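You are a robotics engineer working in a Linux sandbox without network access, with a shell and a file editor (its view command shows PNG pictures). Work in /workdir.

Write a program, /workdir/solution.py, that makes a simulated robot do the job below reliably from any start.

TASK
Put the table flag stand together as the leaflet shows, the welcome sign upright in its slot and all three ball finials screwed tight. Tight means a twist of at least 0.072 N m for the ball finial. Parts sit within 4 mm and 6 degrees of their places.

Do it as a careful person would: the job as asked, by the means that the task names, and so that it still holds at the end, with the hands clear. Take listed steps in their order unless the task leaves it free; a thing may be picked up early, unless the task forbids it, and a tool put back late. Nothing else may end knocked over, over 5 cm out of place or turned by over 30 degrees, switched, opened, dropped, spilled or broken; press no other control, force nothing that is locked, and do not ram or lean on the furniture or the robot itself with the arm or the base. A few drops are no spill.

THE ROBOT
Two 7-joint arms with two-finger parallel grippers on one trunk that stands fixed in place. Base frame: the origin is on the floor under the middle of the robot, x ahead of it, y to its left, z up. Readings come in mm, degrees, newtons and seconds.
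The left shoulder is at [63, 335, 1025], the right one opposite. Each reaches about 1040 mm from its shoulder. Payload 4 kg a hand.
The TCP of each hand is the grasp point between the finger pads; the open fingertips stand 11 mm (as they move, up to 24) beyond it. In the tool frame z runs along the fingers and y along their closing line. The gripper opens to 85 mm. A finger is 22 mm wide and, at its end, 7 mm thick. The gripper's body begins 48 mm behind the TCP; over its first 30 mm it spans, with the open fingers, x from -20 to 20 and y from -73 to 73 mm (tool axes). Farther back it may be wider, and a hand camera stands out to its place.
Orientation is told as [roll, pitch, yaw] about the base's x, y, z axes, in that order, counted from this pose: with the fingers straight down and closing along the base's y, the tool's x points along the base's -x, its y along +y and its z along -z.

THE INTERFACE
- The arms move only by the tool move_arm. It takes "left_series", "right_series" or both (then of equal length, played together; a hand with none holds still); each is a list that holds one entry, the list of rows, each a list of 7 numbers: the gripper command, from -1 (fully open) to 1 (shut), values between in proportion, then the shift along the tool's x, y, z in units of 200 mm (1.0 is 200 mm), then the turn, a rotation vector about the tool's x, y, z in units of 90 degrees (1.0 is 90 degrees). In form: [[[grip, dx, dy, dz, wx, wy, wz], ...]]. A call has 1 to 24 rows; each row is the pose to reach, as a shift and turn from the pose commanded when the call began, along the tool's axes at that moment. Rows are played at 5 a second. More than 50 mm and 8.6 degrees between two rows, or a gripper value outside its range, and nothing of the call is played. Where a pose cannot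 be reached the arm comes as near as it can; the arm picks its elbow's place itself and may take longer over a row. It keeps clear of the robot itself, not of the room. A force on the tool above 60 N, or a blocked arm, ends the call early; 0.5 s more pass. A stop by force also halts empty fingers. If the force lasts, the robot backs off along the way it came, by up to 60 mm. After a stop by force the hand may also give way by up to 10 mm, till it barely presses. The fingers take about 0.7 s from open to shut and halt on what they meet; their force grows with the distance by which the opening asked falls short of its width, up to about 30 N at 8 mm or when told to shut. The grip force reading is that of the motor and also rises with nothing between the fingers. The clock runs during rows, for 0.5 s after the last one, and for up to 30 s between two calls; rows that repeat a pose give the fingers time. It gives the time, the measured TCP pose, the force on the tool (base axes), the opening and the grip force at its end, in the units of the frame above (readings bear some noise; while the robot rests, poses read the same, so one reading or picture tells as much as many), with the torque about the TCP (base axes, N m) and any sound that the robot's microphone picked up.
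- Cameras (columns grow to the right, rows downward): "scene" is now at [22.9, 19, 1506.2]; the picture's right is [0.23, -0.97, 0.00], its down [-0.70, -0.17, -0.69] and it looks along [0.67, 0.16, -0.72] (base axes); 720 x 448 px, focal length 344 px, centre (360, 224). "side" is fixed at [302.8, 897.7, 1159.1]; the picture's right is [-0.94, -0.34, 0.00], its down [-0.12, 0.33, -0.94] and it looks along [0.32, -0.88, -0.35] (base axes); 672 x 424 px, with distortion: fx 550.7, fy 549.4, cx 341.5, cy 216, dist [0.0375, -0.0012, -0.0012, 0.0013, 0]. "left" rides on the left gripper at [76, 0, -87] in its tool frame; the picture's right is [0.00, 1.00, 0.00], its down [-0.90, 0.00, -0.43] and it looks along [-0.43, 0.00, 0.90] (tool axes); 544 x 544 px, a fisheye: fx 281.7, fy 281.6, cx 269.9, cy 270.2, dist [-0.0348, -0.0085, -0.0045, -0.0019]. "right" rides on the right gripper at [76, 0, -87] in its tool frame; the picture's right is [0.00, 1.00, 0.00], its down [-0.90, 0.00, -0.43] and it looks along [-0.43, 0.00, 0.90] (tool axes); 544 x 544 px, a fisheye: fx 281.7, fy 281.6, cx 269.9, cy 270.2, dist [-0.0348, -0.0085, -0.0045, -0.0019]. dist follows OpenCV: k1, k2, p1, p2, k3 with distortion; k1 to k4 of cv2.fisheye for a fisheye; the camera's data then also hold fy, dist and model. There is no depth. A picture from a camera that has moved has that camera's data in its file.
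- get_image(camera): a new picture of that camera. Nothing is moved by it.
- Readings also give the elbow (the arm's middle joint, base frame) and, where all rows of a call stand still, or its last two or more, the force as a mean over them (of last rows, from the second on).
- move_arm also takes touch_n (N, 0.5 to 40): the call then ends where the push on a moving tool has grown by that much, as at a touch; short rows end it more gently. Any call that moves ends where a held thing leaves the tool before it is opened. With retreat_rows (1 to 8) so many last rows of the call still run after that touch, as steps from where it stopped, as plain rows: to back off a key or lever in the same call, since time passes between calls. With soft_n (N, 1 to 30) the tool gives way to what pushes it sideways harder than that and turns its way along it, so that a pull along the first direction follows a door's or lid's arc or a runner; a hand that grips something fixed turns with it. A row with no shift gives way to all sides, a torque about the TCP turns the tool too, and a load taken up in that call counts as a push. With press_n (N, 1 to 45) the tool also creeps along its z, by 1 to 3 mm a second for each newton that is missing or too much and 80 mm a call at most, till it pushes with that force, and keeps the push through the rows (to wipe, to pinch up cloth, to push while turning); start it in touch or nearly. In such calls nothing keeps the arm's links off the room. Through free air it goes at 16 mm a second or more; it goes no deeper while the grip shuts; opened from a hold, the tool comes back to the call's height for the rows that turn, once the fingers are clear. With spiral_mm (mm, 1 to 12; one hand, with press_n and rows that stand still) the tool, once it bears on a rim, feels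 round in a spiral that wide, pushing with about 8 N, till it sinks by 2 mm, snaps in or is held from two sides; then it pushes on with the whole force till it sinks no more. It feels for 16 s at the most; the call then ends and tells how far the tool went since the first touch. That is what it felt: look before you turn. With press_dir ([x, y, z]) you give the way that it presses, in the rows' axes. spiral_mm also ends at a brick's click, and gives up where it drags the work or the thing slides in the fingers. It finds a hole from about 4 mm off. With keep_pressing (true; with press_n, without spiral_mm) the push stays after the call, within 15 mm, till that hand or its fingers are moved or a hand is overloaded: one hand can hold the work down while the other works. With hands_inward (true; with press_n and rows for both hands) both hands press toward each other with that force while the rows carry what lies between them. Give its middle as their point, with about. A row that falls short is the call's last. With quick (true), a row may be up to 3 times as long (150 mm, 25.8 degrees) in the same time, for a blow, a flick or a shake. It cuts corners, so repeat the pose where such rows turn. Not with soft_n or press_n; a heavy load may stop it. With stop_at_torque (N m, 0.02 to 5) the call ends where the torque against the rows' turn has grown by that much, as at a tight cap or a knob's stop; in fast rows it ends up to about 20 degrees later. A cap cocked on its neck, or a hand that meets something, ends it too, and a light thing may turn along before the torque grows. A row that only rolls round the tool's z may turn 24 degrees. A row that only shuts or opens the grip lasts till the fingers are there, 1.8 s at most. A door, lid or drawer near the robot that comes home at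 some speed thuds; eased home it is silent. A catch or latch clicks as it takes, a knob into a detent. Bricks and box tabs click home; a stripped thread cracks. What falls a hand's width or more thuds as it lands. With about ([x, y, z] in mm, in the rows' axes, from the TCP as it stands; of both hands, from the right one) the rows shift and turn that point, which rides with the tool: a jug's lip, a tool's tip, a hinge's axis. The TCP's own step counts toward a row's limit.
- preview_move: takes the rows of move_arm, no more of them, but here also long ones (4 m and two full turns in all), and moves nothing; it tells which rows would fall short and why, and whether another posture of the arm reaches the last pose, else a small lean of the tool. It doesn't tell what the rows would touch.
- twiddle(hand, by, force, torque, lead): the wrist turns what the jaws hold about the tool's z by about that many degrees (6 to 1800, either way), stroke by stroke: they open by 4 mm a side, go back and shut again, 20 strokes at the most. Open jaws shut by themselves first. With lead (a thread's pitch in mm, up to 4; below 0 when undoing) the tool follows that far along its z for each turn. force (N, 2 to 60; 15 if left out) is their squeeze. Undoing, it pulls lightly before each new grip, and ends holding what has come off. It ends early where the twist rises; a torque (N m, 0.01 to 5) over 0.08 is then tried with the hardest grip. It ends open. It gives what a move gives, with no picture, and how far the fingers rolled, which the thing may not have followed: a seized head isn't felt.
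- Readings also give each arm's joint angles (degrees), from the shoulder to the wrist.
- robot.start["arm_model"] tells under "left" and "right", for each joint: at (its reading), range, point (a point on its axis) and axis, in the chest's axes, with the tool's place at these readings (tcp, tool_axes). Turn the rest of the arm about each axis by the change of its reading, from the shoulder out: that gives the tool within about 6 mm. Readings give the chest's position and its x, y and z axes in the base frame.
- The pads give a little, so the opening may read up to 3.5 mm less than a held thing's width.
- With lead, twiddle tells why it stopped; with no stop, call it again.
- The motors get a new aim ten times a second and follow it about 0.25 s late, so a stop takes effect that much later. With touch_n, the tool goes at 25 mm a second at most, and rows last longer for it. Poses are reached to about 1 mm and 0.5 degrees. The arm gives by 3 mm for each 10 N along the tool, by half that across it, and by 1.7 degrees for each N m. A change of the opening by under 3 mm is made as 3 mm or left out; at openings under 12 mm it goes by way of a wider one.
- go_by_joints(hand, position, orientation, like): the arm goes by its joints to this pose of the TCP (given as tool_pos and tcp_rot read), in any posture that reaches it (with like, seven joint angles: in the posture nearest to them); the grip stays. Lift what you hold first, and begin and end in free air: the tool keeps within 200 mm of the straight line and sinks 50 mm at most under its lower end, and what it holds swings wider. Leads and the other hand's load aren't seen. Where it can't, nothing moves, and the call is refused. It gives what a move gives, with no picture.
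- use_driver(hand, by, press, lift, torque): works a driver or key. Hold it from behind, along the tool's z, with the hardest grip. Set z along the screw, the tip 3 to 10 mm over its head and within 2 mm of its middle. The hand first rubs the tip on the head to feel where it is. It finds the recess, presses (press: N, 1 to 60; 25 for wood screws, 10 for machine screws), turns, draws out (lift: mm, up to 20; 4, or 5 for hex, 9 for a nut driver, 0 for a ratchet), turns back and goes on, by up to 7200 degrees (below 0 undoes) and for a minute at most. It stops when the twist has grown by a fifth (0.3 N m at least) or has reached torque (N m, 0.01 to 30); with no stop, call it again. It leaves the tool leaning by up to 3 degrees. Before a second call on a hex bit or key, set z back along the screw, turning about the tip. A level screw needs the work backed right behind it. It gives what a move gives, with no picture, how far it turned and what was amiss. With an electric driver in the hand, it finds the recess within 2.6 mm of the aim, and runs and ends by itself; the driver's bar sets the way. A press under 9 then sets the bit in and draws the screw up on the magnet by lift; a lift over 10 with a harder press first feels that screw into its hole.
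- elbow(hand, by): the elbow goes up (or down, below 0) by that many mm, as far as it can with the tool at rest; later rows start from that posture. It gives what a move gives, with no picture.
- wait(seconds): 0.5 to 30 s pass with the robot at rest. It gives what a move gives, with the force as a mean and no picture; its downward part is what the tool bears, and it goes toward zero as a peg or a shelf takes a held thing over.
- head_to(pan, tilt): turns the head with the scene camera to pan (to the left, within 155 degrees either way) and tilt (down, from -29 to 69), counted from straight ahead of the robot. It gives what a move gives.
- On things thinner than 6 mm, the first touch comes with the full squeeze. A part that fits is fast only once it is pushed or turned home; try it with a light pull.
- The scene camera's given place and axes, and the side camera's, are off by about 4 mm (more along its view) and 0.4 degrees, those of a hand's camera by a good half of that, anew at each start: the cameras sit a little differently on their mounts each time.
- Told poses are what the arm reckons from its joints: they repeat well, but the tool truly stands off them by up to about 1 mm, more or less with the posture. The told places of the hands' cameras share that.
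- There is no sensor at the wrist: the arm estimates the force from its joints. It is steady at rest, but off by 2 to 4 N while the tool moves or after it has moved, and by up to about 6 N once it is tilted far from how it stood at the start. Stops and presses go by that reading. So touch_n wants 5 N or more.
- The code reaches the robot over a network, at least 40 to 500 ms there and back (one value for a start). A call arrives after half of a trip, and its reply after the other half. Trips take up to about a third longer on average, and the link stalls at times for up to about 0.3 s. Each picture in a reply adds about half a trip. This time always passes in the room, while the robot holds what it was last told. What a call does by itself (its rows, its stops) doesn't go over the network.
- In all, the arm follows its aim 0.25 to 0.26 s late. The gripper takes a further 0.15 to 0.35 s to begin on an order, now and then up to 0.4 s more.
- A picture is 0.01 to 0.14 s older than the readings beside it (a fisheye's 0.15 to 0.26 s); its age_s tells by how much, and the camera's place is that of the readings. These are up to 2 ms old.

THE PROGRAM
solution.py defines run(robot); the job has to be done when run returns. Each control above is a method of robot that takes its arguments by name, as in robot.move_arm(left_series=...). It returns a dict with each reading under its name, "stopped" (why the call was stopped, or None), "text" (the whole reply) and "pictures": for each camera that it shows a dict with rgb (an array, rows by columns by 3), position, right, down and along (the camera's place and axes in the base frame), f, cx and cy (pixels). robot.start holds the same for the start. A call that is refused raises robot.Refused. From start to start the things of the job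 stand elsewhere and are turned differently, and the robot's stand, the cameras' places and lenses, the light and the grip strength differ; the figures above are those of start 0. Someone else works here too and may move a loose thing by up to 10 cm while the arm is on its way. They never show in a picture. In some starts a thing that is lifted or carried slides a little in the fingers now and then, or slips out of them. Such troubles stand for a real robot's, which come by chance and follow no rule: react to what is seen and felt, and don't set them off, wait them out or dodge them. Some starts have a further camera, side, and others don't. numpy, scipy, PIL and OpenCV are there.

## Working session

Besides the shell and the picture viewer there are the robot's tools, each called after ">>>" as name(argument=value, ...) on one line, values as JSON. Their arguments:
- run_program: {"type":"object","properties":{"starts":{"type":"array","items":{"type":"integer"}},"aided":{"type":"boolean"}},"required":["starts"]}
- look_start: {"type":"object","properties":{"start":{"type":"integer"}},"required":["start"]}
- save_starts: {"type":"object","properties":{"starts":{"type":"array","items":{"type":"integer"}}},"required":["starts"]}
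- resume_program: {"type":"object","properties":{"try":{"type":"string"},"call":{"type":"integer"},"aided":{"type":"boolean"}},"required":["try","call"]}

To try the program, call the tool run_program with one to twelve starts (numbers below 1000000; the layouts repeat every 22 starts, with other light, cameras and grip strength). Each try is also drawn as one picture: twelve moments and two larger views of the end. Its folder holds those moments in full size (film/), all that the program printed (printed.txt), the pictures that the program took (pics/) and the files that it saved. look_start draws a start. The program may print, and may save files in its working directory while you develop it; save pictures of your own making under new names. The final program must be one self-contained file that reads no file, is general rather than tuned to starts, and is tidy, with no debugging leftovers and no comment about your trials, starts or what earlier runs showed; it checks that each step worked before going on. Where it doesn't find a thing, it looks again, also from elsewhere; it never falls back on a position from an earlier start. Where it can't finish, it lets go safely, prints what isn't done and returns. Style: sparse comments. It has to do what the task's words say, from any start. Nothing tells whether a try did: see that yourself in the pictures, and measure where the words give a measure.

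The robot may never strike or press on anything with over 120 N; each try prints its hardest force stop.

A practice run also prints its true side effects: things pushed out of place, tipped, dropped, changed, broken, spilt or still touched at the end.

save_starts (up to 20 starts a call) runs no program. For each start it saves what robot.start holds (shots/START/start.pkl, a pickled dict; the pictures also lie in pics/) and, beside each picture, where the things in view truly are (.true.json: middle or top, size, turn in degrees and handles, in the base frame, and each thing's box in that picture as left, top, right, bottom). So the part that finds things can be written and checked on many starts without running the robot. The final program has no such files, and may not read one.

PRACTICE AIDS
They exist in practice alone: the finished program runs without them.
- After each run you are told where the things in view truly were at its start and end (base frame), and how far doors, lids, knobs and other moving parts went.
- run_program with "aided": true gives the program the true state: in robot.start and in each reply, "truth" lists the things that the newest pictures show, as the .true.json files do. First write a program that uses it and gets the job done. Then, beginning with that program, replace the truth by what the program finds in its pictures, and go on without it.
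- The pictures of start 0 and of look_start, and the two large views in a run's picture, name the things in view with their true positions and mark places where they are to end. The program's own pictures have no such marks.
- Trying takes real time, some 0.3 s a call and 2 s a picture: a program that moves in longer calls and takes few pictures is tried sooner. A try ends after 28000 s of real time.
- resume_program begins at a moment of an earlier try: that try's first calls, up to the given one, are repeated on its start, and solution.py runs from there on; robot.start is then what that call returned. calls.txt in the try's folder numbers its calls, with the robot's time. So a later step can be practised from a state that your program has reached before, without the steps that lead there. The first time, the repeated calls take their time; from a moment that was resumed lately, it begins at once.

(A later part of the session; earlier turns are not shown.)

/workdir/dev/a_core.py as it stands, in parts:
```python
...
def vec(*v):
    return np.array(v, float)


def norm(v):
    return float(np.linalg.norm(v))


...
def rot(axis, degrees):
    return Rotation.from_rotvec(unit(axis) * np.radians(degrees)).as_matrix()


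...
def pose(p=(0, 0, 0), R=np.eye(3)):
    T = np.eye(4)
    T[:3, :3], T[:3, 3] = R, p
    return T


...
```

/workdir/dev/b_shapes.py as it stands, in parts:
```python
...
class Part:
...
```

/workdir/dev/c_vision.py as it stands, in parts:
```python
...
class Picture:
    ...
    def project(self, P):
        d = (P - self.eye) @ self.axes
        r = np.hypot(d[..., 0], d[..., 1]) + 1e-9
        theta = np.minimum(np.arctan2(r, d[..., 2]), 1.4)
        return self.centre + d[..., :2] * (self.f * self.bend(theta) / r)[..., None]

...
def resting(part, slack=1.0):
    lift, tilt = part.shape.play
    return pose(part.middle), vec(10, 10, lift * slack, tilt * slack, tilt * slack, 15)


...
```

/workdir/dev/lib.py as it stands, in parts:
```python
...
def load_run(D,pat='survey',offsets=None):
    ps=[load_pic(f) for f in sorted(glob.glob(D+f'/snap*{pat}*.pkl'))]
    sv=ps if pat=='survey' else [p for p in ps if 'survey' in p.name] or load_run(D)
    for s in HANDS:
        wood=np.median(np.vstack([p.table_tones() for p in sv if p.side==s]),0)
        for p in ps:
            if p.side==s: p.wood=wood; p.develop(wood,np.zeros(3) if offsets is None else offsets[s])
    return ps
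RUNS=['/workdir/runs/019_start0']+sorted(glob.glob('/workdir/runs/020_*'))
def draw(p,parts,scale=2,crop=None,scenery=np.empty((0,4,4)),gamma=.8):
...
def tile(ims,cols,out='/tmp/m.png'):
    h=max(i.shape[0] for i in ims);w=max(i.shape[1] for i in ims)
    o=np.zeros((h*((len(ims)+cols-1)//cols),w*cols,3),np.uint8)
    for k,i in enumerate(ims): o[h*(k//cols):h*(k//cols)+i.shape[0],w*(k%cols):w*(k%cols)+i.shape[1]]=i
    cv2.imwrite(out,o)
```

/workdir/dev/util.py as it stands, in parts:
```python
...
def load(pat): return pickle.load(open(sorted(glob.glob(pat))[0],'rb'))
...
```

```bash
cd /workdir/dev; cat c_vision.py d_motion.py
```

```text
# ------------------------------------------------------------------ vision

AREA = vec((470, -400), (900, 620))
# log(red / green) and log(green / blue), counted from those of the table's wood
HUES = {"wood": (0.01, 0.05), "white": (-0.14, -0.18), "brass": (0.15, 0.58), "red": (0.75, -0.06),
        "pink": (0.28, -0.33), "blue": (-0.46, -0.5)}


def ramp(v, low, high):
    return np.clip((v - low) / (high - low), 0, 1)


def in_area(P):
    return ((P[..., :2] > AREA[0]) & (P[..., :2] < AREA[1])).all(-1)


class Picture:
    def __init__(self, data, tool, blockers):
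        self.tool, self.blockers, self.told = tool, blockers, vec(*data["position"])
        self.eye, self.axes = self.told, np.column_stack([data[k] for k in ("right", "down", "along")])
        self.f, self.centre, self.dist = data["f"], vec(data["cx"], data["cy"]), data["dist"]
        self.rgb = cv2.GaussianBlur(np.float32(data["rgb"]), (0, 0), 0.7)
        r, g, b = np.log(self.rgb + 6).transpose(2, 0, 1)
        self.tones = np.dstack([r - g, g - b, g])
        self.pixels = grid(np.arange(2, self.rgb.shape[0], 4), np.arange(2, self.rgb.shape[1], 4))[:, ::-1]
        self.rays = self.ray(self.pixels)
        free = ~hidden(self.eye, self.eye + 2000 * self.rays, blockers)
        free &= np.linalg.norm(self.pixels - self.centre, axis=1) < 1.02 * self.f
        self.open = free
        self.free = np.kron(free.reshape(self.rgb.shape[0] // 4, -1), np.ones((4, 4), bool))
        self.free[[0, -1]] = self.free[:, [0, -1]] = False

    def bend(self, theta):
        return theta * (1 + theta ** 2 * np.polyval(self.dist[::-1], theta ** 2))

    def project(self, P):
        d = (P - self.eye) @ self.axes
        r = np.hypot(d[..., 0], d[..., 1]) + 1e-9
        theta = np.minimum(np.arctan2(r, d[..., 2]), 1.4)
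        return self.centre + d[..., :2] * (self.f * self.bend(theta) / r)[..., None]

    def ray(self, uv):
        d = (uv - self.centre) / self.f
        angles = np.linspace(0, 1.4, 100)
        theta = np.interp(np.linalg.norm(d, axis=1), self.bend(angles), angles)[:, None]
        return np.hstack([unit(d) * np.sin(theta), np.cos(theta)]) @ self.axes.T

    def at_height(self, rays, z):
        return self.eye + rays * ((z - self.eye[2]) / np.minimum(rays[:, 2], -1e-3))[:, None]

    def index(self, uv):
        u, v = np.moveaxis(np.clip(np.rint(uv), 0, vec(*self.free.shape[::-1]) - 1).astype(int), -1, 0)
        return v, u

    def table_tones(self):
        tones = self.tones[self.index(self.pixels[self.open & in_area(self.at_height(self.rays, TABLE))])]
        return tones[np.linalg.norm(tones[:, :2] - np.median(tones[:, :2], 0), axis=1) < 0.08]

    def develop(self, wood, lens_offset):
        self.eye = self.told + self.tool[:3, :3] @ lens_offset
        a, b, light = (self.tones - np.float32(wood)).transpose(2, 0, 1)
        distance = np.array([np.hypot(a - hue[0], b - hue[1]) for hue in HUES.values()])
        weight = np.exp((distance.min(0) - distance) / 0.07)
        maps = dict(zip(HUES, weight / weight.sum(0)))
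        maps["white"] *= ramp(light, -0.9, -0.45)
        maps["dark"] = ramp(-light, 0.25, 0.85)
        maps["board"] = cv2.GaussianBlur(maps["wood"] * ramp(light + 3 * b, -0.4, 0.8), (0, 0), 1)
        maps["peg"] = ramp(-light, -0.4, 0.6)
        self.maps = maps

    def shade(self, colour, uv, exact=False):
        image = self.maps[colour.lstrip("-")]
        value = sample(image, uv) if exact else image[self.index(uv)]
        return 1 - value if colour[0] == "-" else value


def sample(image, uv):
    return cv2.remap(image, np.float32(uv), None, cv2.INTER_LINEAR, borderMode=cv2.BORDER_REPLICATE)


def likeness(shape, poses, pictures):
    """How well the colours at the shape's probes suit each of the poses, from 0 to 1."""
    scores = []
    for colour, probes in shape.probes:
        P = carried(poses, np.pad(probes, ((0, 0), (0, 1))))[..., :3]
        total, count = 0, 0.3
        for picture in pictures:
            uv = picture.project(P)
            free = picture.free[picture.index(uv)]
            total, count = total + free * picture.shade(colour, uv), count + free
        scores.append((total / count).mean(1))
    return scores[0] ** 0.8 * np.prod(np.add(scores[1:], 0.15) / 1.15, 0) ** 0.7


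def scatter(shape, poses, sigma, rng):
    """The poses, shaken about the shape's middle by sigma (x, y, z, and turns about them)."""
    noise = rng.normal(0, sigma, (len(poses), 6))
    out = poses.copy()
    out[:, :3, :3] = from_rotvec(noise[:, 3:]) @ poses[:, :3, :3]
    out[:, :3, 3] += noise[:, :3] + (poses[:, :3, :3] - out[:, :3, :3]) @ shape.middle
    return out


def guesses(shape, pictures, rng, count):
    """Resting poses that put one of the shape's probes on a pixel of its colour."""
    colour, probes = shape.probes[0]
    out = [np.empty((0, 4, 4))]
    for picture in pictures:
        rays = picture.rays[picture.open & (picture.shade(colour, picture.pixels) > 0.55)]
        rays = rays[in_area(picture.at_height(rays, TABLE + shape.middle[2] + 10))]
        if not len(rays):
            continue
        n = count // len(pictures)
        T = np.array([pose((0, 0, TABLE + z), R) for R, z in shape.rests])[rng.integers(len(shape.rests), size=n)]
        T[:, :3, :3] = spin(Z, rng.uniform(0, 360, n)) @ T[:, :3, :3]
        T = scatter(shape, T, vec(0, 0, shape.play[0], shape.play[1], shape.play[1], 0) / 2, rng)
        probe = (T[:, :3, :3] @ probes[rng.integers(len(probes), size=n), :, None])[..., 0] + T[:, :3, 3]
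        T[:, :3, 3] += picture.at_height(rays[rng.integers(len(rays), size=n)], probe[:, 2]) - probe
        out.append(T)
    return np.concatenate(out)


def distinct(shape, poses, scores, apart, count):
    """Indices of the best poses that differ from each other by more than apart."""
    marks = carried(poses, np.pad(shape.probes[0][1][[0, -1]], ((0, 0), (0, 1)))).reshape(len(poses), 2, 4)
    keep, left = [], np.argsort(-scores)
    while len(left) and len(keep) < count:
        keep.append(left[0])
        left = left[np.linalg.norm(marks[left] - marks[left[0]], axis=2).max(1) > apart]
    return keep


def climb(shape, poses, pictures, sigma, rng, count):
    """The count best distinct poses, each improved by shrinking random steps."""
    scores = likeness(shape, poses, pictures)
    for scale, keep in zip((1, 0.8, 0.6, 0.45, 0.3, 0.2, 0.12), (10, 8, 6, 4, 3, 2, 2)):
        best = distinct(shape, poses, scores, 10, keep * count)
        poses = np.repeat(poses[best], 240 // keep, 0)
        poses = scatter(shape, poses, scale * sigma * (np.arange(len(poses)) % (240 // keep) > 0)[:, None], rng)
        scores = likeness(shape, poses, pictures).reshape(len(best), -1)
        poses, scores = poses[scores.argmax(1) + scores.shape[1] * np.arange(len(best))], scores.max(1)
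    return poses[distinct(shape, poses, scores, 10, count)]


def outline(shape, eye, spacing):
    """The shape's visible edges as (colour, points, tangents, outward normals) in its own frame."""
    pieces, cones, out = [*shape.solids, *shape.marks], [], []
    for _, V in pieces:
        W = (V - eye) @ frame(V.mean(0) - eye, vec(0.6, 0.5, 0.4))
        ring = V[cv2.convexHull(np.float32(100 * W[:, :2] / np.maximum(W[:, 2:], 1)), returnPoints=False).ravel()]
        edge = np.roll(ring, -1, 0) - ring
        cones.append((ring, edge, np.cross(edge, unit(ring - eye))))
    for i, ((colour, _), (ring, edge, normal)) in enumerate(zip(pieces, cones)):
        length = np.linalg.norm(normal, axis=1) + 1e-9
        ends = np.cumsum(length)
        at = np.arange(spacing / 2, ends[-1], spacing)
        k = np.searchsorted(ends, at)
        P, N = ring[k] + edge[k] * (1 - (ends[k] - at) / length[k])[:, None], unit(normal[k])
        keep = ~hidden(eye, P, shape.boxes[[c != colour or i >= len(shape.solids) for c, _ in shape.solids]])
        for j, (c, _) in enumerate(shape.solids):
            if c == colour and j != i:
                keep &= ((P + 0.5 * N - eye) @ cones[j][2].T > 0).any(1)
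        if keep.any():
            out.append((colour, P[keep], unit(edge[k][keep]), N[keep]))
    return out


def edges(picture, part, blockers, reach):
    """Rows of (point, pixels per mm across the edge, pixels to the edge found, its strength)."""
    eye = apply(inv(part.T), picture.eye)
    steps = np.arange(-reach - 2, reach + 2.01, 0.5)
    rows = [np.empty((0, 8))]
    for colour, P, T, N in outline(part.shape, eye, 3.5 * norm(eye - part.shape.middle) / picture.f):
        P, T, N = apply(part.T, P), T @ part.T[:3, :3].T, N @ part.T[:3, :3].T
        uv = picture.project(P)
        seen = picture.free[picture.index(uv)] & ~hidden(picture.eye, P, blockers) & (P[:, 2] > TABLE - 3)
        if not seen.any():
            continue
        P, T, N, uv = P[seen], T[seen], N[seen], uv[seen]
        across = unit((picture.project(P + 0.1 * T) - uv) @ [[0, 1], [-1, 0]])
        gain = 10 * ((picture.project(P + 0.1 * N) - uv) * across).sum(1, keepdims=True)
        line = uv[:, None] + steps[:, None] * (across * np.sign(gain))[:, None]
        rgb, shade = sample(picture.rgb, line), picture.shade(colour, line, True)
        contrast = np.linalg.norm(rgb[:, 2:-4] - rgb[:, 4:-2], axis=2) / (rgb.mean((1, 2))[:, None] + 30)
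        response = np.sqrt(contrast) * np.clip(0.2 + shade[:, :-6] - shade[:, 6:], 0, 1)
        k = 1 + (response[:, 1:-1] / (1 + (steps[4:-4] / (1.5 * reach)) ** 2)).argmax(1)
        before, peak, after = (response[np.arange(len(P)), k + d] for d in (-1, 0, 1))
        offset = steps[k + 3] + 0.25 * np.clip((after - before) / (2 * peak - before - after + 1e-6), -1, 1)
        strength = np.minimum(peak / 0.3, 1) * (peak >= np.maximum(before, after))
        rows.append(np.column_stack([P, N * np.abs(gain), offset, strength]))
    return np.vstack(rows)


def fit(parts, priors, pictures, scenery, reaches=(9, 6, 4, 3, 2, 2), camera_play=0.7):
    """Fits the parts' poses to the edges; a prior is (frame, sigma along and about its axes).

    Returns, for each part and picture, how many edge points were in view and how well they matched.
    """
    starts, n = [part.T for part in parts], 6 * len(parts)
    sigma = np.concatenate([s for _, s in priors] + [[camera_play] * 3 * len(pictures)]) + 1e-3
    x, eyes = np.zeros(len(sigma)), [picture.eye for picture in pictures]
    for reach in reaches:
        found, J = [], []
        for i, (part, (F, _)) in enumerate(zip(parts, priors)):
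            others = [scenery] + [other.boxes for other in parts if other is not part]
            for j, picture in enumerate(pictures):
                rows = edges(picture, part, np.concatenate(others + [picture.blockers]), reach)
                lever = rows[:, :3] - apply(F, x[6 * i:6 * i + 3])
                A = np.zeros((len(rows), len(x)))
                A[:, 6 * i:6 * i + 3] = rows[:, 3:6] @ F[:3, :3]
                A[:, 6 * i + 3:6 * i + 6] = np.radians(np.cross(lever, rows[:, 3:6]) @ F[:3, :3])
                A[:, n + 3 * j:n + 3 * j + 3] = -rows[:, 3:6]
                found.append(rows[:, 6:])
                J.append(A)
        J, (offset, strength) = np.vstack(J), np.vstack(found).T
        step = np.zeros(len(x))
        for scale in np.geomspace(reach, reach / 3, 5):
            weight = strength ** 2 / (1 + ((offset - J @ step) / scale) ** 2) ** 2 / 1.5 ** 2
            step = np.linalg.solve((J.T * weight) @ J + np.diag(sigma ** -2), J.T @ (weight * offset) - x / sigma ** 2)
        x += step
        for i, (part, (F, _)) in enumerate(zip(parts, priors)):
            part.T = F @ pose(x[6 * i:6 * i + 3], from_rotvec(x[6 * i + 3:6 * i + 6])) @ inv(F) @ starts[i]
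        for j, picture in enumerate(pictures):
            picture.eye = eyes[j] + x[n + 3 * j:n + 3 * j + 3]
    for picture, eye in zip(pictures, eyes):
        picture.eye = eye
    match = np.split(strength / (1 + (offset - J @ step) ** 4), np.cumsum([len(f) for f in found])[:-1])
    shape = (len(parts), len(pictures))
    return np.reshape([len(m) for m in match], shape), np.reshape([m.sum() for m in match], shape)


def resting(part, slack=1.0):
    lift, tilt = part.shape.play
    return pose(part.middle), vec(10, 10, lift * slack, tilt * slack, tilt * slack, 15)


def search(shape, pictures, scenery, rng, count=1, slack=1.0):
    """Where such parts rest on the table, as (quality, pose), the best first."""
    lift, tilt = np.multiply(shape.play, slack)
    poses = guesses(shape, pictures, rng, 8000)
    inside = carried(poses, np.pad(shape.middle[None], ((0, 0), (0, 1))))
    poses = poses[in_area(inside[:, 0]) & (clearance(inside, scenery, 5.0) > 0)]
    found = []
    if len(poses):
        for T in climb(shape, poses, pictures, vec(6, 6, lift, tilt, tilt, 12), rng, 2 + 2 * count):
            part = Part("", shape, T)
            near = sorted(pictures, key=lambda p: norm(p.eye - part.middle))[:5]
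            seen, matched = fit([part], [resting(part, slack)], near, scenery, (5, 3, 2, 2))
            quality = matched.sum() / (seen.sum() + 15) * likeness(shape, part.T[None], pictures)[0]
            found.append((np.sqrt(quality), part))
    best = []
    for quality, part in sorted(found, key=lambda f: -f[0]):
        if all(norm(part.middle - apply(T, shape.middle)) > 15 for _, T in best):
            best.append((quality, part.T))
    return best


# ------------------------------------------------------------------ motion

class Trouble(Exception):
    pass


class Arm:
    def __init__(self, rig, side):
        self.rig, self.side = rig, side
        self.out = 1 if side == "left" else -1
        self.chain = Chain(rig.now["arm_model"][side], vec(*rig.now["chest position"]))
        self.grip = 1 - 2 * min(self.opening, 85) / 85
        self.load, self.in_hand = None, None

    @property
    def T(self):
        R = Rotation.from_euler("xyz", self.rig.now[self.side + "_tcp_rot"], degrees=True)
        return pose(self.rig.now[self.side + "_tool_pos"], R.as_matrix() @ DOWN)

    @property
    def q(self):
        return vec(*self.rig.now[self.side + "_joint angles"])

    @property
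    def opening(self):
        return max(0.0, self.rig.now[self.side + "_opening"])

    @property
    def other(self):
        return self.rig.arms[self.side == "left"]

    def boxes(self, T=None, q=None, opening=None):
        """The hand's and the links' boxes, as they stand or at another posture."""
        T, q = (self.T, self.q) if T is None else (T, q)
        joints = self.chain.forward(q[None])[2][0, 1::2]
        links = [placed(pose(a, frame(b - a, Z + 0.01)), box((-48, 48), (-48, 48), (-45, norm(b - a) + 45)))
                 for a, b in zip(joints, joints[1:])]
        return np.concatenate([placed(T, hand_boxes(self.opening if opening is None else opening)), *links])

    def link_room(self, q, boxes):
        shoulder, elbow, wrist = self.chain.forward(q)[2][:, 1::2, None].transpose(1, 0, 2, 3)
        t = np.linspace(0, 1, 7)[:, None]
        P = np.concatenate([elbow + 0.6 * t * (shoulder - elbow), elbow + t * (wrist - elbow)], 1)
        return clearance(np.pad(P, ((0, 0), (0, 0), (0, 1)), constant_values=52), boxes)

    def poses(self, q):
        p, R = self.chain.forward(q)[:2]
        T = np.tile(np.eye(4), (len(q), 1, 1))
        T[:, :3, :3], T[:, :3, 3] = R, p
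        return T

    def in_reach(self, T, slack=0.0):
        wrist = T[..., :3, 3] - self.chain.hand * T[..., :3, 2]
        d = np.linalg.norm(wrist - self.chain.shoulder, axis=-1)
        return (d > 360) & (d < self.chain.upper + self.chain.fore - 11 - slack)

    def postures(self, path, boxes):
        """Postures at the path's first pose from which the rest can be followed, best first."""
        start = q = self.chain.postures(path[0])
        margin, room = np.full(len(q), 180.0), np.full(len(q), 180.0)
        for T in path:
            if not len(q):
                break
            q, err = self.chain.refine(q, T, 5)
            margin = np.minimum(margin, self.chain.margin(q))
            room = np.minimum(room, self.link_room(q, boxes))
            good = (err < 1) & (margin > 7) & (room > 15)
            start, q, margin, room = start[good], q[good], margin[good], room[good]
        if not len(q):
            return start
        elbow = self.chain.forward(start)[2][:, 3]
        cost = (0.1 * np.abs(start - self.q).sum(1) + 3 * np.maximum(0, 30 - margin) - room
                - 0.08 * elbow[:, 2] + 0.2 * np.maximum(0, 230 - self.out * elbow[:, 1]))
        return start[np.argsort(cost)]

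    def route(self, goal, boxes, rng):
        """Joint waypoints to goal: the straight way, or one bowed upward and back."""
        spheres = hand_beads(self.opening)
        if self.load:
            spheres = np.vstack([spheres, carried(self.in_hand[None], beads(self.load.shape.boxes))[0]])

        def room(q):
            return np.minimum(clearance(carried(self.poses(q), spheres), boxes), self.link_room(q, boxes))

        ends = room(np.array([self.q, goal])) - 1.5
        for i in range(40):
            way = [self.q, goal]
            if i:
                first, last = rng.choice([0, 0.15, 0.3], 2)
                q = self.q + vec(first, 0.5, 1 - last)[:, None] * (goal - self.q)
                T = self.poses(q)
                bow = rng.uniform((-1, -0.5, 0.4), (0.1, 0.5, 1)) * min(60 + 15 * i, 260)
                T[:, :3, 3] += bow + rng.normal(0, i, (3, 3))
                q[1] += rng.normal(0, max(0, i - 15), 7)
                q = np.clip(self.chain.refine(q, T, 4)[0], self.chain.low + 5, self.chain.high - 5)
                way = [self.q, *q, goal]
            q = np.vstack([np.linspace(a, b, int(np.abs(b - a).max() / 2) + 3) for a, b in zip(way, way[1:])])
            tcp = self.chain.forward(q)[0]
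            need = np.minimum.reduce([np.full(len(q), 18.0)] + [
                end + 0.12 * np.linalg.norm(tcp - at, axis=1) for end, at in zip(ends, tcp[[0, -1]])])
            if (room(q[::4]) >= need[::4]).all() and (room(q) >= need).all():
                return way
        return None

    def travel(self, postures, boxes):
        rng = np.random.default_rng(len(postures))
        for goal in postures[:4]:
            way = self.route(goal, boxes, rng)
            try:
                if way:
                    for a, b in zip(way, way[1:]):
                        self.by_joints(a, b)
                    return True
            except self.rig.robot.Refused:
                continue
        return False

    def by_joints(self, a, b):
        tcp = self.chain.forward(np.linspace(a, b, 9))[0]
        if (np.linalg.norm(tcp - np.linspace(tcp[0], tcp[-1], 9), axis=1).max() > 110
                or tcp[:, 2].min() < tcp[[0, -1], 2].min() - 25):
            self.by_joints(a, (a + b) / 2)
            return self.by_joints((a + b) / 2, b)
        T = self.poses(b[None])[0]
        angles = Rotation.from_matrix(T[:3, :3] @ DOWN).as_euler("xyz", degrees=True)
        reply = self.rig.call("go_by_joints", hand=self.side, position=T[:3, 3].tolist(),
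                              orientation=angles.tolist(), like=b.tolist())
        if reply["stopped"]:
            raise Trouble(reply["stopped"])

    def play(self, steps, **options):
        """One call through (pose, grip) steps, counted from where the tool stands."""
        back = inv(self.T)
        rows = [[float(v) for v in (grip, *(back @ T)[:3, 3] / 200, *rotvec((back @ T)[:3, :3]) / 90)]
                for T, grip in steps]
        self.grip = steps[-1][1]
        return self.rig.call("move_arm", **{self.side + "_series": [rows]}, **options)["stopped"]

    def follow(self, path, step=25.0, **options):
        poses = []
        for A, B in zip([self.T, *path], path):
            shift, turn = gap(A, B)
            n = int(max(shift / step, turn / 8)) + 1
            poses += [blend(A, B, (i + 1) / n) for i in range(n)]
        for i in range(0, len(poses), 24):
            stopped = self.play([(T, self.grip) for T in poses[i:i + 24]], **options)
            if stopped:
                return stopped
        return None

    def open_to(self, opening):
        return self.play([(self.T, float(np.clip(1 - 2 * opening / 85, -1, 1)))])


class Rig:
    def __init__(self, robot):
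        self.robot, self.now = robot, dict(robot.start)
        self.arms = [Arm(self, side) for side in HANDS]

    def call(self, name, **arguments):
        reply = getattr(self.robot, name)(**arguments)
        self.now.update(reply)
        return reply
```

```bash
cd /workdir/dev; cat lib.py tsearch.py collect.py
```

```text
import sys,glob,pickle,time,os
for f in ('a_core','b_boxes','b_shapes','c_vision','d_motion'):
    exec(compile(open(f'/workdir/dev/{f}.py').read(),f'/workdir/dev/{f}.py','exec'))
np.set_printoptions(precision=2,suppress=True,linewidth=170)
START=pickle.load(open('/workdir/shots/0/start.pkl','rb'))
class FakeRobot:
    def __init__(s,now): s.start=dict(now); s.start.setdefault('arm_model',START['arm_model'])
def load_pic(f):
    d=pickle.load(open(f,'rb')); rig=Rig(FakeRobot(d['now'])); a=rig.arms[d['side']=='right']
    p=Picture(d['pic'],a.T,np.concatenate([a.boxes(),a.other.boxes()])); p.side=d['side']; p.name=f; p.opening=a.opening; p.truth=d['truth']; p.raw=d['pic']['rgb']
    return p
def load_run(D,pat='survey',offsets=None):
    ps=[load_pic(f) for f in sorted(glob.glob(D+f'/snap*{pat}*.pkl'))]
    sv=ps if pat=='survey' else [p for p in ps if 'survey' in p.name] or load_run(D)
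    for s in HANDS:
        wood=np.median(np.vstack([p.table_tones() for p in sv if p.side==s]),0)
        for p in ps:
            if p.side==s: p.wood=wood; p.develop(wood,np.zeros(3) if offsets is None else offsets[s])
    return ps
RUNS=['/workdir/runs/019_start0']+sorted(glob.glob('/workdir/runs/020_*'))
def draw(p,parts,scale=2,crop=None,scenery=np.empty((0,4,4)),gamma=.8):
    im=cv2.resize(np.uint8(255*(p.raw[...,::-1]/255.)**gamma),None,fx=scale,fy=scale,interpolation=cv2.INTER_CUBIC)
    for part in parts:
        r=edges(p,part,np.concatenate([scenery,p.blockers]+[o.boxes for o in parts if o is not part]),2)
        for uv,s,o in zip(p.project(r[:,:3]),r[:,7],r[:,6]):
            cv2.circle(im,tuple(np.int32(((uv+.5)*scale-.5)*16)),12,(0,255,0) if s>.5 and abs(o)<1 else (255,0,255),-1,cv2.LINE_AA,4)
    if crop:
        c,h=crop; uv=np.int32(np.clip(p.project(c),h,544-h)*scale); h=int(h*scale); im=im[uv[1]-h:uv[1]+h,uv[0]-h:uv[0]+h]
    return im
def tile(ims,cols,out='/tmp/m.png'):
    h=max(i.shape[0] for i in ims);w=max(i.shape[1] for i in ims)
    o=np.zeros((h*((len(ims)+cols-1)//cols),w*cols,3),np.uint8)
    for k,i in enumerate(ims): o[h*(k//cols):h*(k//cols)+i.shape[0],w*(k%cols):w*(k%cols)+i.shape[1]]=i
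    cv2.imwrite(out,o)
from lib import *
for D in RUNS[int(sys.argv[1]):int(sys.argv[2])]:
    ps=load_run(D); tr=ps[-1].truth; rng=np.random.default_rng(0); parts=[]; t0=time.time(); out=[]
    for name,shape,count in (('flag stand base',BASE,1),('welcome sign',SIGN,1),('tall mast',TALL_MAST,1),('short mast',SHORT_MAST,2),('pink flag',FLAGS['pink'],1),('red flag',FLAGS['red'],1),('white flag',FLAGS['white'],1),('ball finial',FINIAL,3),('mast holder',MAST_HOLDER,1),('flag holder',FLAG_HOLDER,1),('sign holder',SIGN_HOLDER,1)):
        sc=np.concatenate([np.empty((0,4,4))]+[p.boxes for p in parts])
        res=search(shape,ps,sc,rng,count)
        for k,(q,T) in enumerate(res[:count]):
            P=Part(name,shape,T); parts.append(P)
            t=min([t for t in tr if t['name']==name],key=lambda t:norm(P.middle-t['centre']))
            yaw=heading(-T[:3,2] if 'finial' in name else T[:3,0]); dy=wrap(yaw-t['yaw'])
            if 'sign' in name or 'mast h' in name: dy=wrap(2*dy)/2
            if name.endswith('mast'): dy=0
            e=norm(P.middle-t['centre'])
            out.append('%s%s%.2f/%.0f/%.0f'%('!!' if e>5 or abs(dy)>8 else '',''.join(w[0] for w in name.split()),q,e,dy))
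        out[-1]+='(%.2f)'%(res[count][0] if len(res)>count else 0)
    print(D[-2:],'%.0fs'%(time.time()-t0),*out)
    pickle.dump([(p.name,p.T) for p in parts],open(D+'/found.pkl','wb'))

import pickle,time
TRUNK=box((-200,110),(-250,250),(0,1560)); TABLETOP=box((470,1300),(-1500,700),(700,740))
CAM=vec(76,0,-87); LOOK=unit(vec(-.43,0,.903))
def run(robot):
    rig=Rig(robot); L,R=rig.arms; n=[0]; truth={}
    def note(tr):
        for t in tr or []: truth[(t['name'],tuple(t['centre']))]=t
    note(robot.start['truth'])
    def world(a):
        B=[TRUNK,TABLETOP,box((840,1100),(-300,500),(740,1020)),box((480,860),(-330,520),(740,812))]
        for t in truth.values():
            if 'mast' in t['name'] and 'holder' not in t['name']:
                c=t['centre']; B.append(box((c[0]-9,c[0]+9),(c[1]-9,c[1]+9),t['foot_top_z']))
        return np.concatenate([B,a.other.boxes()])
    def snap(a,tag):
        r=robot.get_image(camera=a.side); note(r['truth'])
        pickle.dump(dict(pic=r['pictures'][a.side],side=a.side,now={k:v for k,v in rig.now.items() if k not in('pictures','text','truth')},truth=list(truth.values())),open(f'snap_{n[0]:03d}_{tag}.pkl','wb')); n[0]+=1
    def go(a,T):
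        W=world(a)
        if not a.in_reach(T) or clearance(carried(T[None],hand_beads(85)),W)[0]<15: return False
        t=time.time(); P=a.postures([T],W); c=rig.now['clock']; q0=a.q
        ok=len(P) and a.travel(P,W)
        if ok: pass
        else: print('fail',a.side,T[:3,3],len(P))
        return ok
    def view(target,dist,R): return pose(vec(*target)-R@(CAM+dist*LOOK),R)
    def rest(a): go(a,pose((430,a.out*450,1050),tool_down(0,10)))
    rest(R)
    for a,ys in ((L,(420,200)),(R,(-20,-240))):
        for x,y in ((560,ys[0]),(560,ys[1]),(740,ys[1]),(740,ys[0]))[::a.out]:
            go(a,view((x,y,740),340,tool_down(0,25))); snap(a,'survey')
        rest(a)
    rng=np.random.default_rng(int(abs(rig.now['left_elbow'][0]*10)))
    things=sorted([t for t in truth.values() if 'holder' not in t['name'] and 'leaflet' not in t['name'] and 'short' not in t['name']],key=lambda t:t['centre'][1])
    last=None
    for t in things:
        c=vec(*t['centre']); a=L if c[1]>20 else R
        if last and last is not a: rest(last)
        last=a
        for k in range(2 if t['name'].endswith('flag') or 'base' in t['name'] else 1):
            for tries in range(60):
                h=rng.uniform(-70,70); lean=rng.uniform(10,35) if k==0 else rng.uniform(45,65)
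                if go(a,view(c,rng.uniform(190,230)+tries,tool_down(h,lean))): snap(a,t['name'].replace(' ','_')); break
```

View /workdir/start0/pics/000_scene.png

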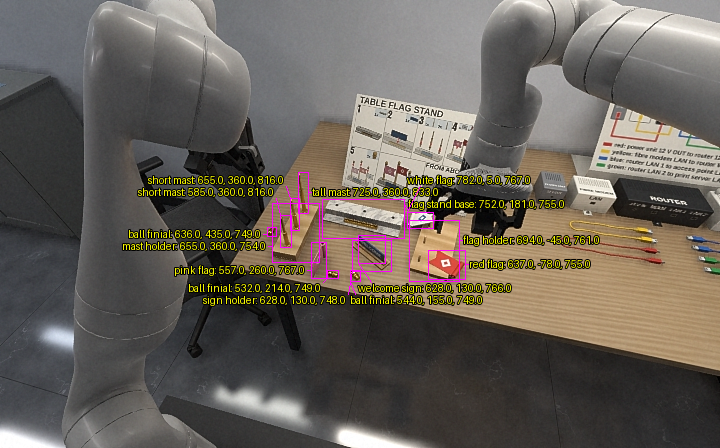

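```bash
cd /workdir/dev; ls ../runs/019_start0 ../runs/020_start26; ls ../shots; python tsearch.py 0 13
```

```text
../runs/019_start0:
calls.txt
film
film.png
found.pkl
pics
printed.txt
snap_000_survey.pkl
snap_001_survey.pkl
snap_002_survey.pkl
snap_003_survey.pkl
snap_004_survey.pkl
snap_005_survey.pkl
snap_006_survey.pkl
snap_007_survey.pkl
snap_008_red_flag.pkl
snap_009_red_flag.pkl
snap_010_white_flag.pkl
snap_011_white_flag.pkl
snap_012_welcome_sign.pkl
snap_013_ball_finial.pkl
snap_014_flag_stand_base.pkl
snap_015_flag_stand_base.pkl
snap_016_ball_finial.pkl
snap_017_pink_flag.pkl
snap_018_pink_flag.pkl
snap_019_tall_mast.pkl
snap_020_ball_finial.pkl
solution.py

../runs/020_start26:
calls.txt
film
film.png
found.pkl
pics
printed.txt
snap_000_survey.pkl
snap_001_survey.pkl
snap_002_survey.pkl
snap_003_survey.pkl
snap_004_survey.pkl
snap_005_survey.pkl
snap_006_survey.pkl
snap_007_survey.pkl
snap_008_white_flag.pkl
snap_009_white_flag.pkl
snap_010_ball_finial.pkl
snap_011_pink_flag.pkl
snap_012_pink_flag.pkl
snap_013_flag_stand_base.pkl
snap_014_flag_stand_base.pkl
snap_015_welcome_sign.pkl
snap_016_red_flag.pkl
snap_017_red_flag.pkl
snap_018_ball_finial.pkl
snap_019_ball_finial.pkl
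snap_020_tall_mast.pkl
solution.py
0
1
10
11
12
13
14
15
16
17
18
19
2
20
21
22
23
24
25
3
4
5
6
7
8
9
t0 5s fsb0.43/2/0(0.28) ws0.35/3/-0(0.21) tm0.67/2/0(0.45) sm0.65/2/0 sm0.57/1/0(0.41) pf0.57/1/0(0.23) rf0.62/5/0(0.00) wf0.59/2/0(0.00) bf0.63/2/3 bf0.62/2/-1 bf0.59/2/-2(0.00) !!mh0.34/35/0(0.29) fh0.33/3/0(0.25) !!sh0.34/231/-64(0.23)
26 4s fsb0.46/1/0(0.31) ws0.30/2/-0(0.22) tm0.67/4/0(0.40) sm0.58/4/0 sm0.49/3/0(0.37) pf0.59/3/0(0.23) !!rf0.23/62/-126(0.19) wf0.70/1/0(0.00) bf0.65/2/-0 bf0.59/4/5(0.00) mh0.44/3/0(0.33) fh0.47/1/-0(0.25) !!sh0.38/311/-79(0.30)
28 4s fsb0.40/2/-1(0.22) !!ws0.18/268/-0(0.12) tm0.61/2/0(0.41) sm0.50/1/0 sm0.50/2/0(0.36) pf0.66/4/-0(0.00) !!rf0.40/5/-1(0.16) wf0.29/3/0(0.17) bf0.58/4/0 bf0.57/4/0 !!bf0.46/3/167(0.00) !!mh0.18/506/-18(0.00) !!fh0.21/66/89(0.14) !!sh0.27/252/86(0.26)
30 5s fsb0.45/2/1(0.26) ws0.22/2/-1(0.15) tm0.59/1/0(0.39) sm0.54/2/0 sm0.46/1/0(0.46) pf0.37/5/-0(0.00) rf0.34/4/0(0.00) !!wf0.23/5/1(0.00) bf0.62/1/1 bf0.57/2/2 bf0.51/1/-2(0.00) mh0.48/2/0(0.32) fh0.40/4/-0(0.28) !!sh0.33/212/-89(0.30)
31 4s fsb0.31/3/0(0.17) !!ws0.19/280/-20(0.17) tm0.55/2/0(0.40) sm0.47/3/0 sm0.44/4/0(0.40) pf0.56/3/1(0.26) !!rf0.35/5/-0(0.00) wf0.37/2/-0(0.00) bf0.54/1/1 bf0.54/2/6 bf0.54/2/-4(0.00) mh0.38/2/1(0.31) !!fh0.36/6/0(0.24) !!sh0.32/257/66(0.31)
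33 4s fsb0.46/2/0(0.26) ws0.29/2/-0(0.23) tm0.67/2/0(0.49) sm0.65/2/0 sm0.64/2/0(0.40) pf0.49/2/0(0.00) rf0.43/3/1(0.21) wf0.74/2/0(0.00) bf0.65/1/1 bf0.60/2/-5 bf0.59/1/3(0.00) !!mh0.39/471/10(0.32) !!fh0.25/69/-90(0.23) !!sh0.41/123/-75(0.23)
34 4s fsb0.44/2/-1(0.00) ws0.27/2/1(0.00) tm0.70/4/0(0.46) sm0.62/3/0 sm0.61/4/0(0.38) pf0.55/2/-0(0.00) rf0.64/2/-0(0.00) wf0.40/2/0(0.19) bf0.57/3/-0 bf0.57/4/-2 bf0.56/4/-2(0.00) mh0.50/4/-0(0.38) fh0.47/2/0(0.35) !!sh0.25/148/-75(0.22)
37 4s fsb0.43/3/-0(0.24) ws0.26/3/-2(0.22) tm0.69/5/0(0.45) !!sm0.60/6/0 !!sm0.50/5/0(0.40) pf0.65/3/0(0.20) rf0.69/2/0(0.00) wf0.66/2/-0(0.00) bf0.60/3/-0 bf0.55/4/4 !!bf0.54/6/-1(0.00) !!mh0.38/5/-1(0.29) fh0.48/2/-0(0.29) !!sh0.35/244/72(0.30)
38 4s fsb0.42/5/-1(0.24) !!ws0.16/119/-89(0.16) tm0.75/4/0(0.49) sm0.70/5/0 !!sm0.63/5/0(0.36) pf0.44/4/-0(0.14) !!rf0.26/21/40(0.22) wf0.66/4/-0(0.00) bf0.74/5/-2 bf0.67/4/2 bf0.65/4/0(0.00) mh0.46/5/0(0.27) fh0.37/1/-1(0.28) !!sh0.36/256/69(0.31)
39 4s fsb0.49/2/0(0.27) !!ws0.24/260/-14(0.23) tm0.67/2/0(0.46) sm0.66/3/0 sm0.56/2/0(0.37) pf0.49/2/-0(0.17) rf0.68/3/-0(0.00) wf0.46/4/0(0.18) bf0.70/2/3 bf0.66/1/-2 !!bf0.54/3/-177(0.00) mh0.43/3/0(0.33) fh0.43/3/0(0.30) !!sh0.40/202/86(0.32)
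40 4s fsb0.45/1/-0(0.25) ws0.38/4/0(0.29) tm0.71/1/0(0.49) sm0.66/3/0 sm0.57/4/0(0.39) pf0.36/3/1(0.00) !!rf0.20/59/145(0.19) wf0.56/3/0(0.00) bf0.65/1/-0 bf0.63/3/1 bf0.61/1/6(0.00) mh0.46/1/-0(0.36) fh0.40/2/0(0.27) !!sh0.34/362/88(0.25)
41 4s fsb0.39/2/-0(0.21) ws0.26/1/0(0.19) tm0.68/3/0(0.45) sm0.66/3/0 sm0.65/3/0(0.33) !!pf0.22/37/-88(0.21) rf0.68/2/0(0.00) wf0.32/2/1(0.17) bf0.69/3/3 bf0.68/2/1 bf0.61/2/-3(0.00) mh0.43/2/1(0.30) fh0.47/2/-0(0.30) !!sh0.17/304/-19(0.16)
43 4s fsb0.37/3/0(0.19) !!ws0.14/324/-88(0.00) tm0.67/1/0(0.48) sm0.60/1/0 sm0.60/2/0(0.34) pf0.47/2/-0(0.00) rf0.45/1/0(0.26) wf0.68/2/-0(0.00) bf0.70/1/1 bf0.67/1/1 bf0.63/2/3(0.00) mh0.43/2/-0(0.36) fh0.45/2/0(0.29) !!sh0.29/248/87(0.21)
```

```bash
cd /workdir/dev; cat > tdraw.py <<'E'
from lib import *
ims=[]
for D in RUNS[:2]+RUNS[4:5]:
    found=dict((n,T) for n,T in pickle.load(open(D+'/found.pkl','rb')))
    ps=load_run(D,'base')+load_run(D,'sign')
    tr=ps[-1].truth
    t=[t for t in tr if t['name']=='flag stand base'][0]
    b=Part('b',BASE,found['flag stand base'])
    fit([b],[resting(b)],ps[:2],np.empty((0,4,4)))
    ims.append(draw(ps[0],[b],2,(b.middle,170)))
    t=[t for t in tr if t['name']=='welcome sign'][0]
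    print(t); print([t for t in tr if t['name']=='sign holder'])
    s=Part('s',SIGN,pose((*t['centre'][:2],748),rot(Z,t['yaw'])))
    h=Part('h',SIGN_HOLDER,pose((*t['centre'][:2],740),rot(Z,t['yaw'])))
    print(fit([s],[resting(s)],ps[2:],h.boxes))
    ims.append(draw(ps[2],[s,h],3.4,(s.middle,100)))
tile(ims[::2]+ims[1::2],3)
E
python tdraw.py
```

```text
{'name': 'welcome sign', 'centre': [628.0, 130.0, 766.0], 'size': [100.0, 4.0, 36.0], 'yaw': -122.0, 'tilt': 0, 'foot_top_z': [748.0, 784.0]}
[{'name': 'sign holder', 'centre': [628.0, 130.0, 748.0], 'size': [120.0, 36.0, 16.0], 'yaw': -122.0, 'tilt': 0, 'foot_top_z': [740.0, 756.0]}]
(array([[71]]), array([[46.63]]))
{'name': 'welcome sign', 'centre': [652.0, 144.0, 766.0], 'size': [100.0, 4.0, 36.0], 'yaw': -94.0, 'tilt': 0, 'foot_top_z': [748.0, 784.0]}
[{'name': 'sign holder', 'centre': [652.0, 144.0, 748.0], 'size': [120.0, 36.0, 16.0], 'yaw': -94.0, 'tilt': 0, 'foot_top_z': [740.0, 756.0]}]
(array([[50]]), array([[33.32]]))
{'name': 'welcome sign', 'centre': [615.0, 107.0, 766.0], 'size': [100.0, 4.0, 36.0], 'yaw': -78.0, 'tilt': 0, 'foot_top_z': [748.0, 784.0]}
[{'name': 'sign holder', 'centre': [615.0, 107.0, 748.0], 'size': [120.0, 36.0, 16.0], 'yaw': -78.0, 'tilt': 0, 'foot_top_z': [740.0, 756.0]}]
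(array([[47]]), array([[31.64]]))
```

View /tmp/m.png

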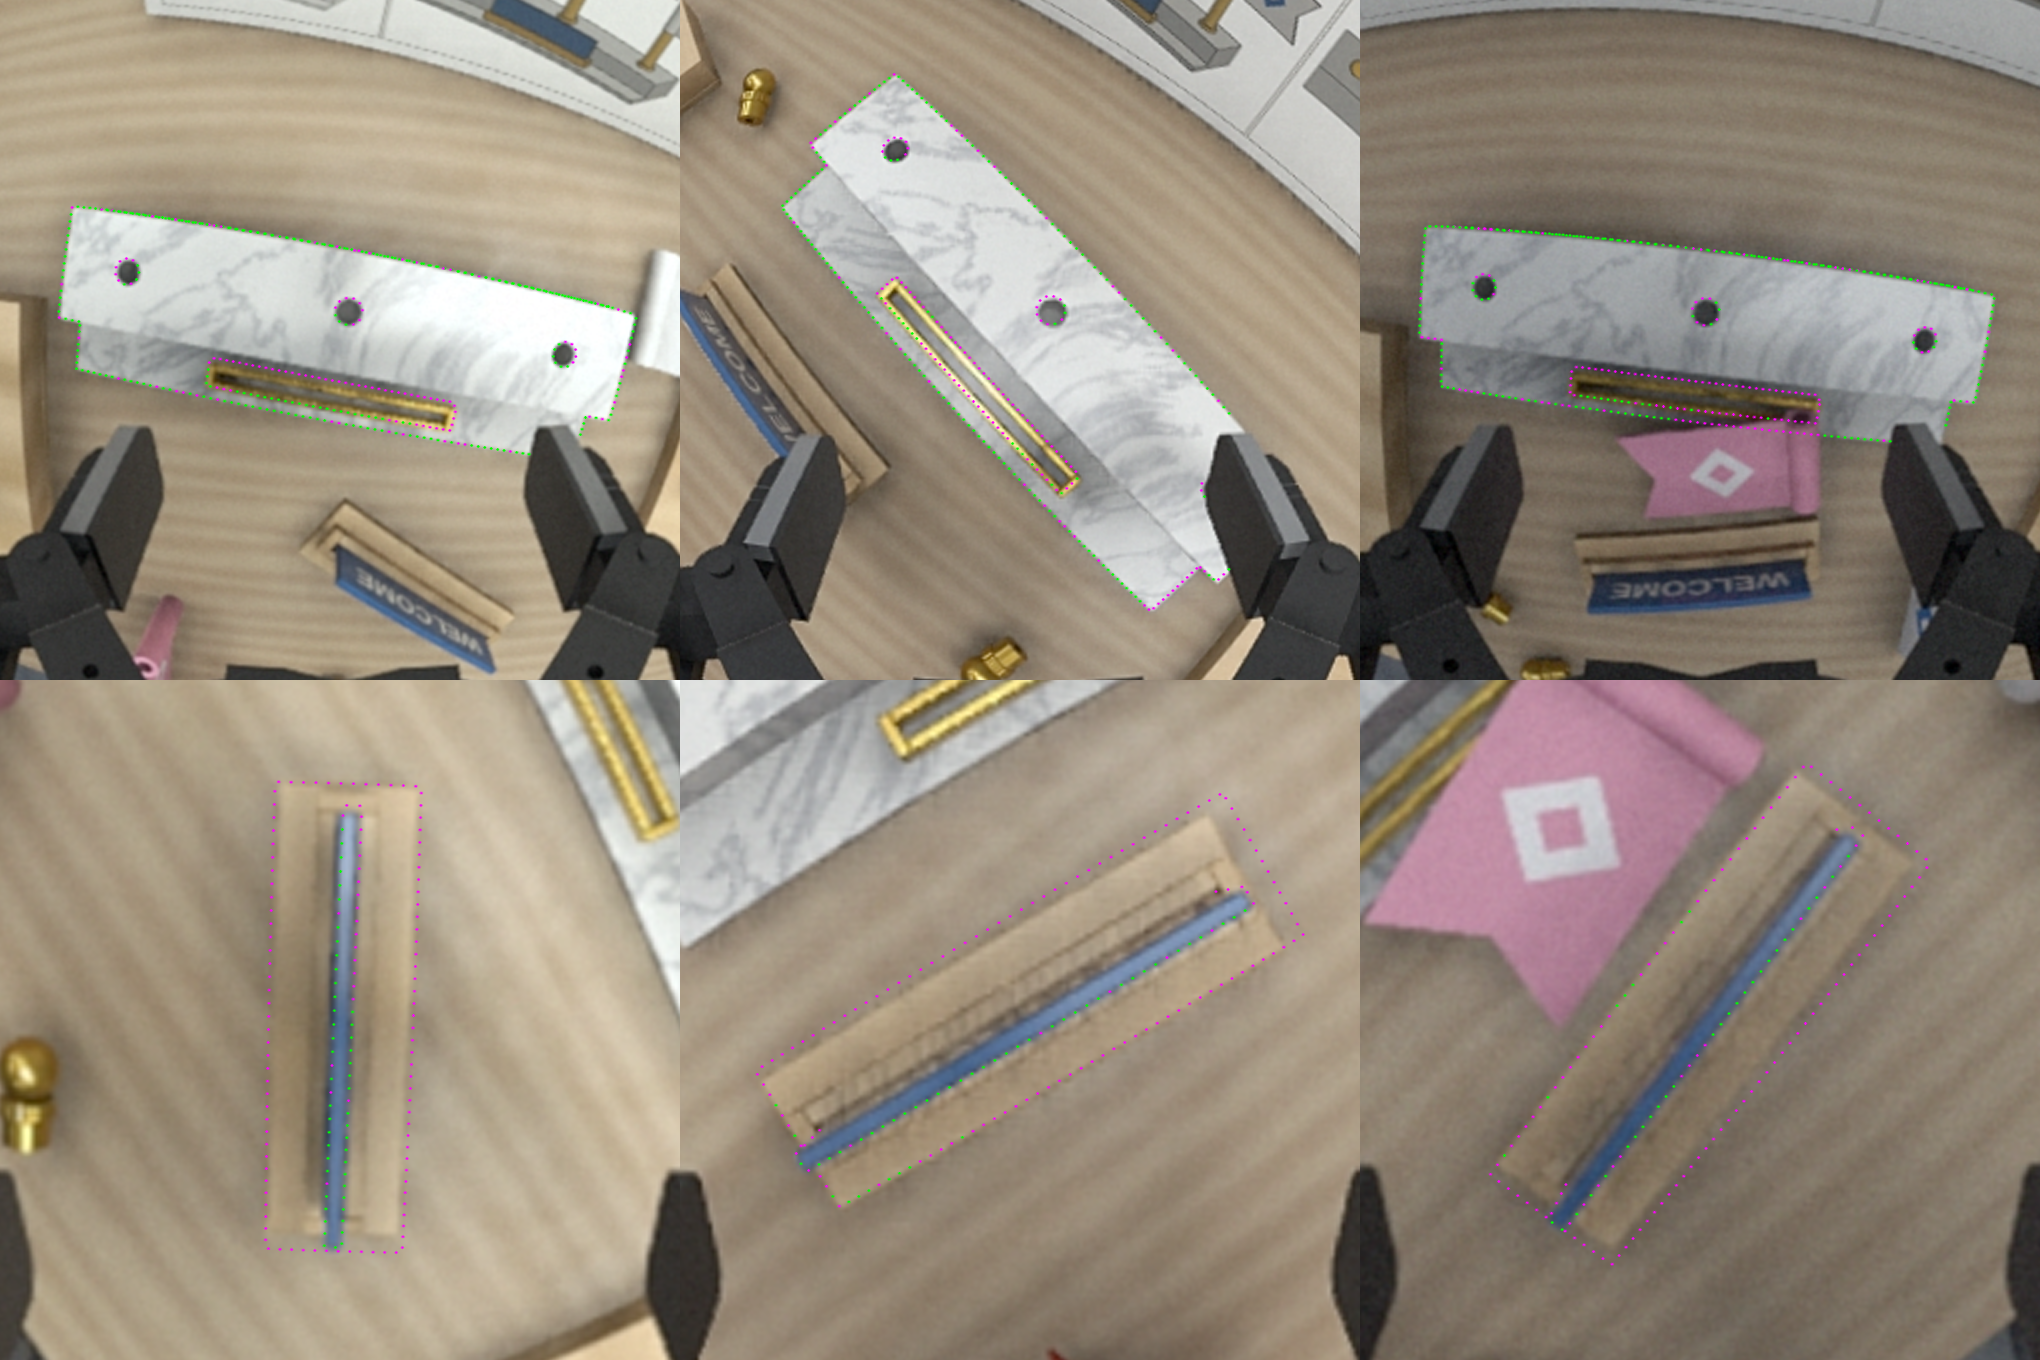

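```bash
cd /workdir/dev; cat > tdraw.py <<'E'
from lib import *
ims=[]
for k,name in ((2,'welcome sign'),(8,'welcome sign'),(1,'red flag'),(10,'red flag'),(11,'pink flag'),(8,'red flag')):
    ps=load_run(RUNS[k]); t=[t for t in ps[-1].truth if t['name']==name][0]; c=vec(*t['centre']); print(RUNS[k][-2:],t)
    ps=sorted(ps,key=lambda p:norm(p.eye-c))[:4]
    col={'welcome':'blue'}.get(name.split()[0],name.split()[0])
    for p in ps:
        uv=np.int32(np.clip(p.project(c),55,544-55)); s=np.s_[uv[1]-55:uv[1]+55,uv[0]-55:uv[0]+55]
        m=np.dstack([np.uint8(255*p.maps[col][s])]*3); m[~p.free[s]]//=2; m[...,0][~p.free[s]]+=100
        ims+= [cv2.resize(i,None,fx=1.5,fy=1.5) for i in (p.raw[s][...,::-1],m)]
tile(ims,8)
E
python tdraw.py
```

```text
28 {'name': 'welcome sign', 'centre': [639.0, 94.0, 766.0], 'size': [100.0, 4.0, 36.0], 'yaw': -90.0, 'tilt': 0, 'foot_top_z': [748.0, 784.0]}
38 {'name': 'welcome sign', 'centre': [615.0, 4.0, 766.0], 'size': [100.0, 4.0, 36.0], 'yaw': -91.0, 'tilt': 0, 'foot_top_z': [748.0, 784.0]}
26 {'name': 'red flag', 'centre': [537.0, 179.0, 767.0], 'size': [85.0, 14.0, 55.0], 'yaw': 11.0, 'tilt': 0, 'foot_top_z': [740.0, 795.0]}
40 {'name': 'red flag', 'centre': [526.0, -1.0, 767.0], 'size': [85.0, 14.0, 55.0], 'yaw': 66.0, 'tilt': 0, 'foot_top_z': [740.0, 795.0]}
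41 {'name': 'pink flag', 'centre': [524.0, 86.0, 767.0], 'size': [85.0, 14.0, 55.0], 'yaw': -81.0, 'tilt': 0, 'foot_top_z': [740.0, 795.0]}
38 {'name': 'red flag', 'centre': [513.0, 64.0, 767.0], 'size': [85.0, 14.0, 55.0], 'yaw': 100.0, 'tilt': 0, 'foot_top_z': [740.0, 795.0]}
```

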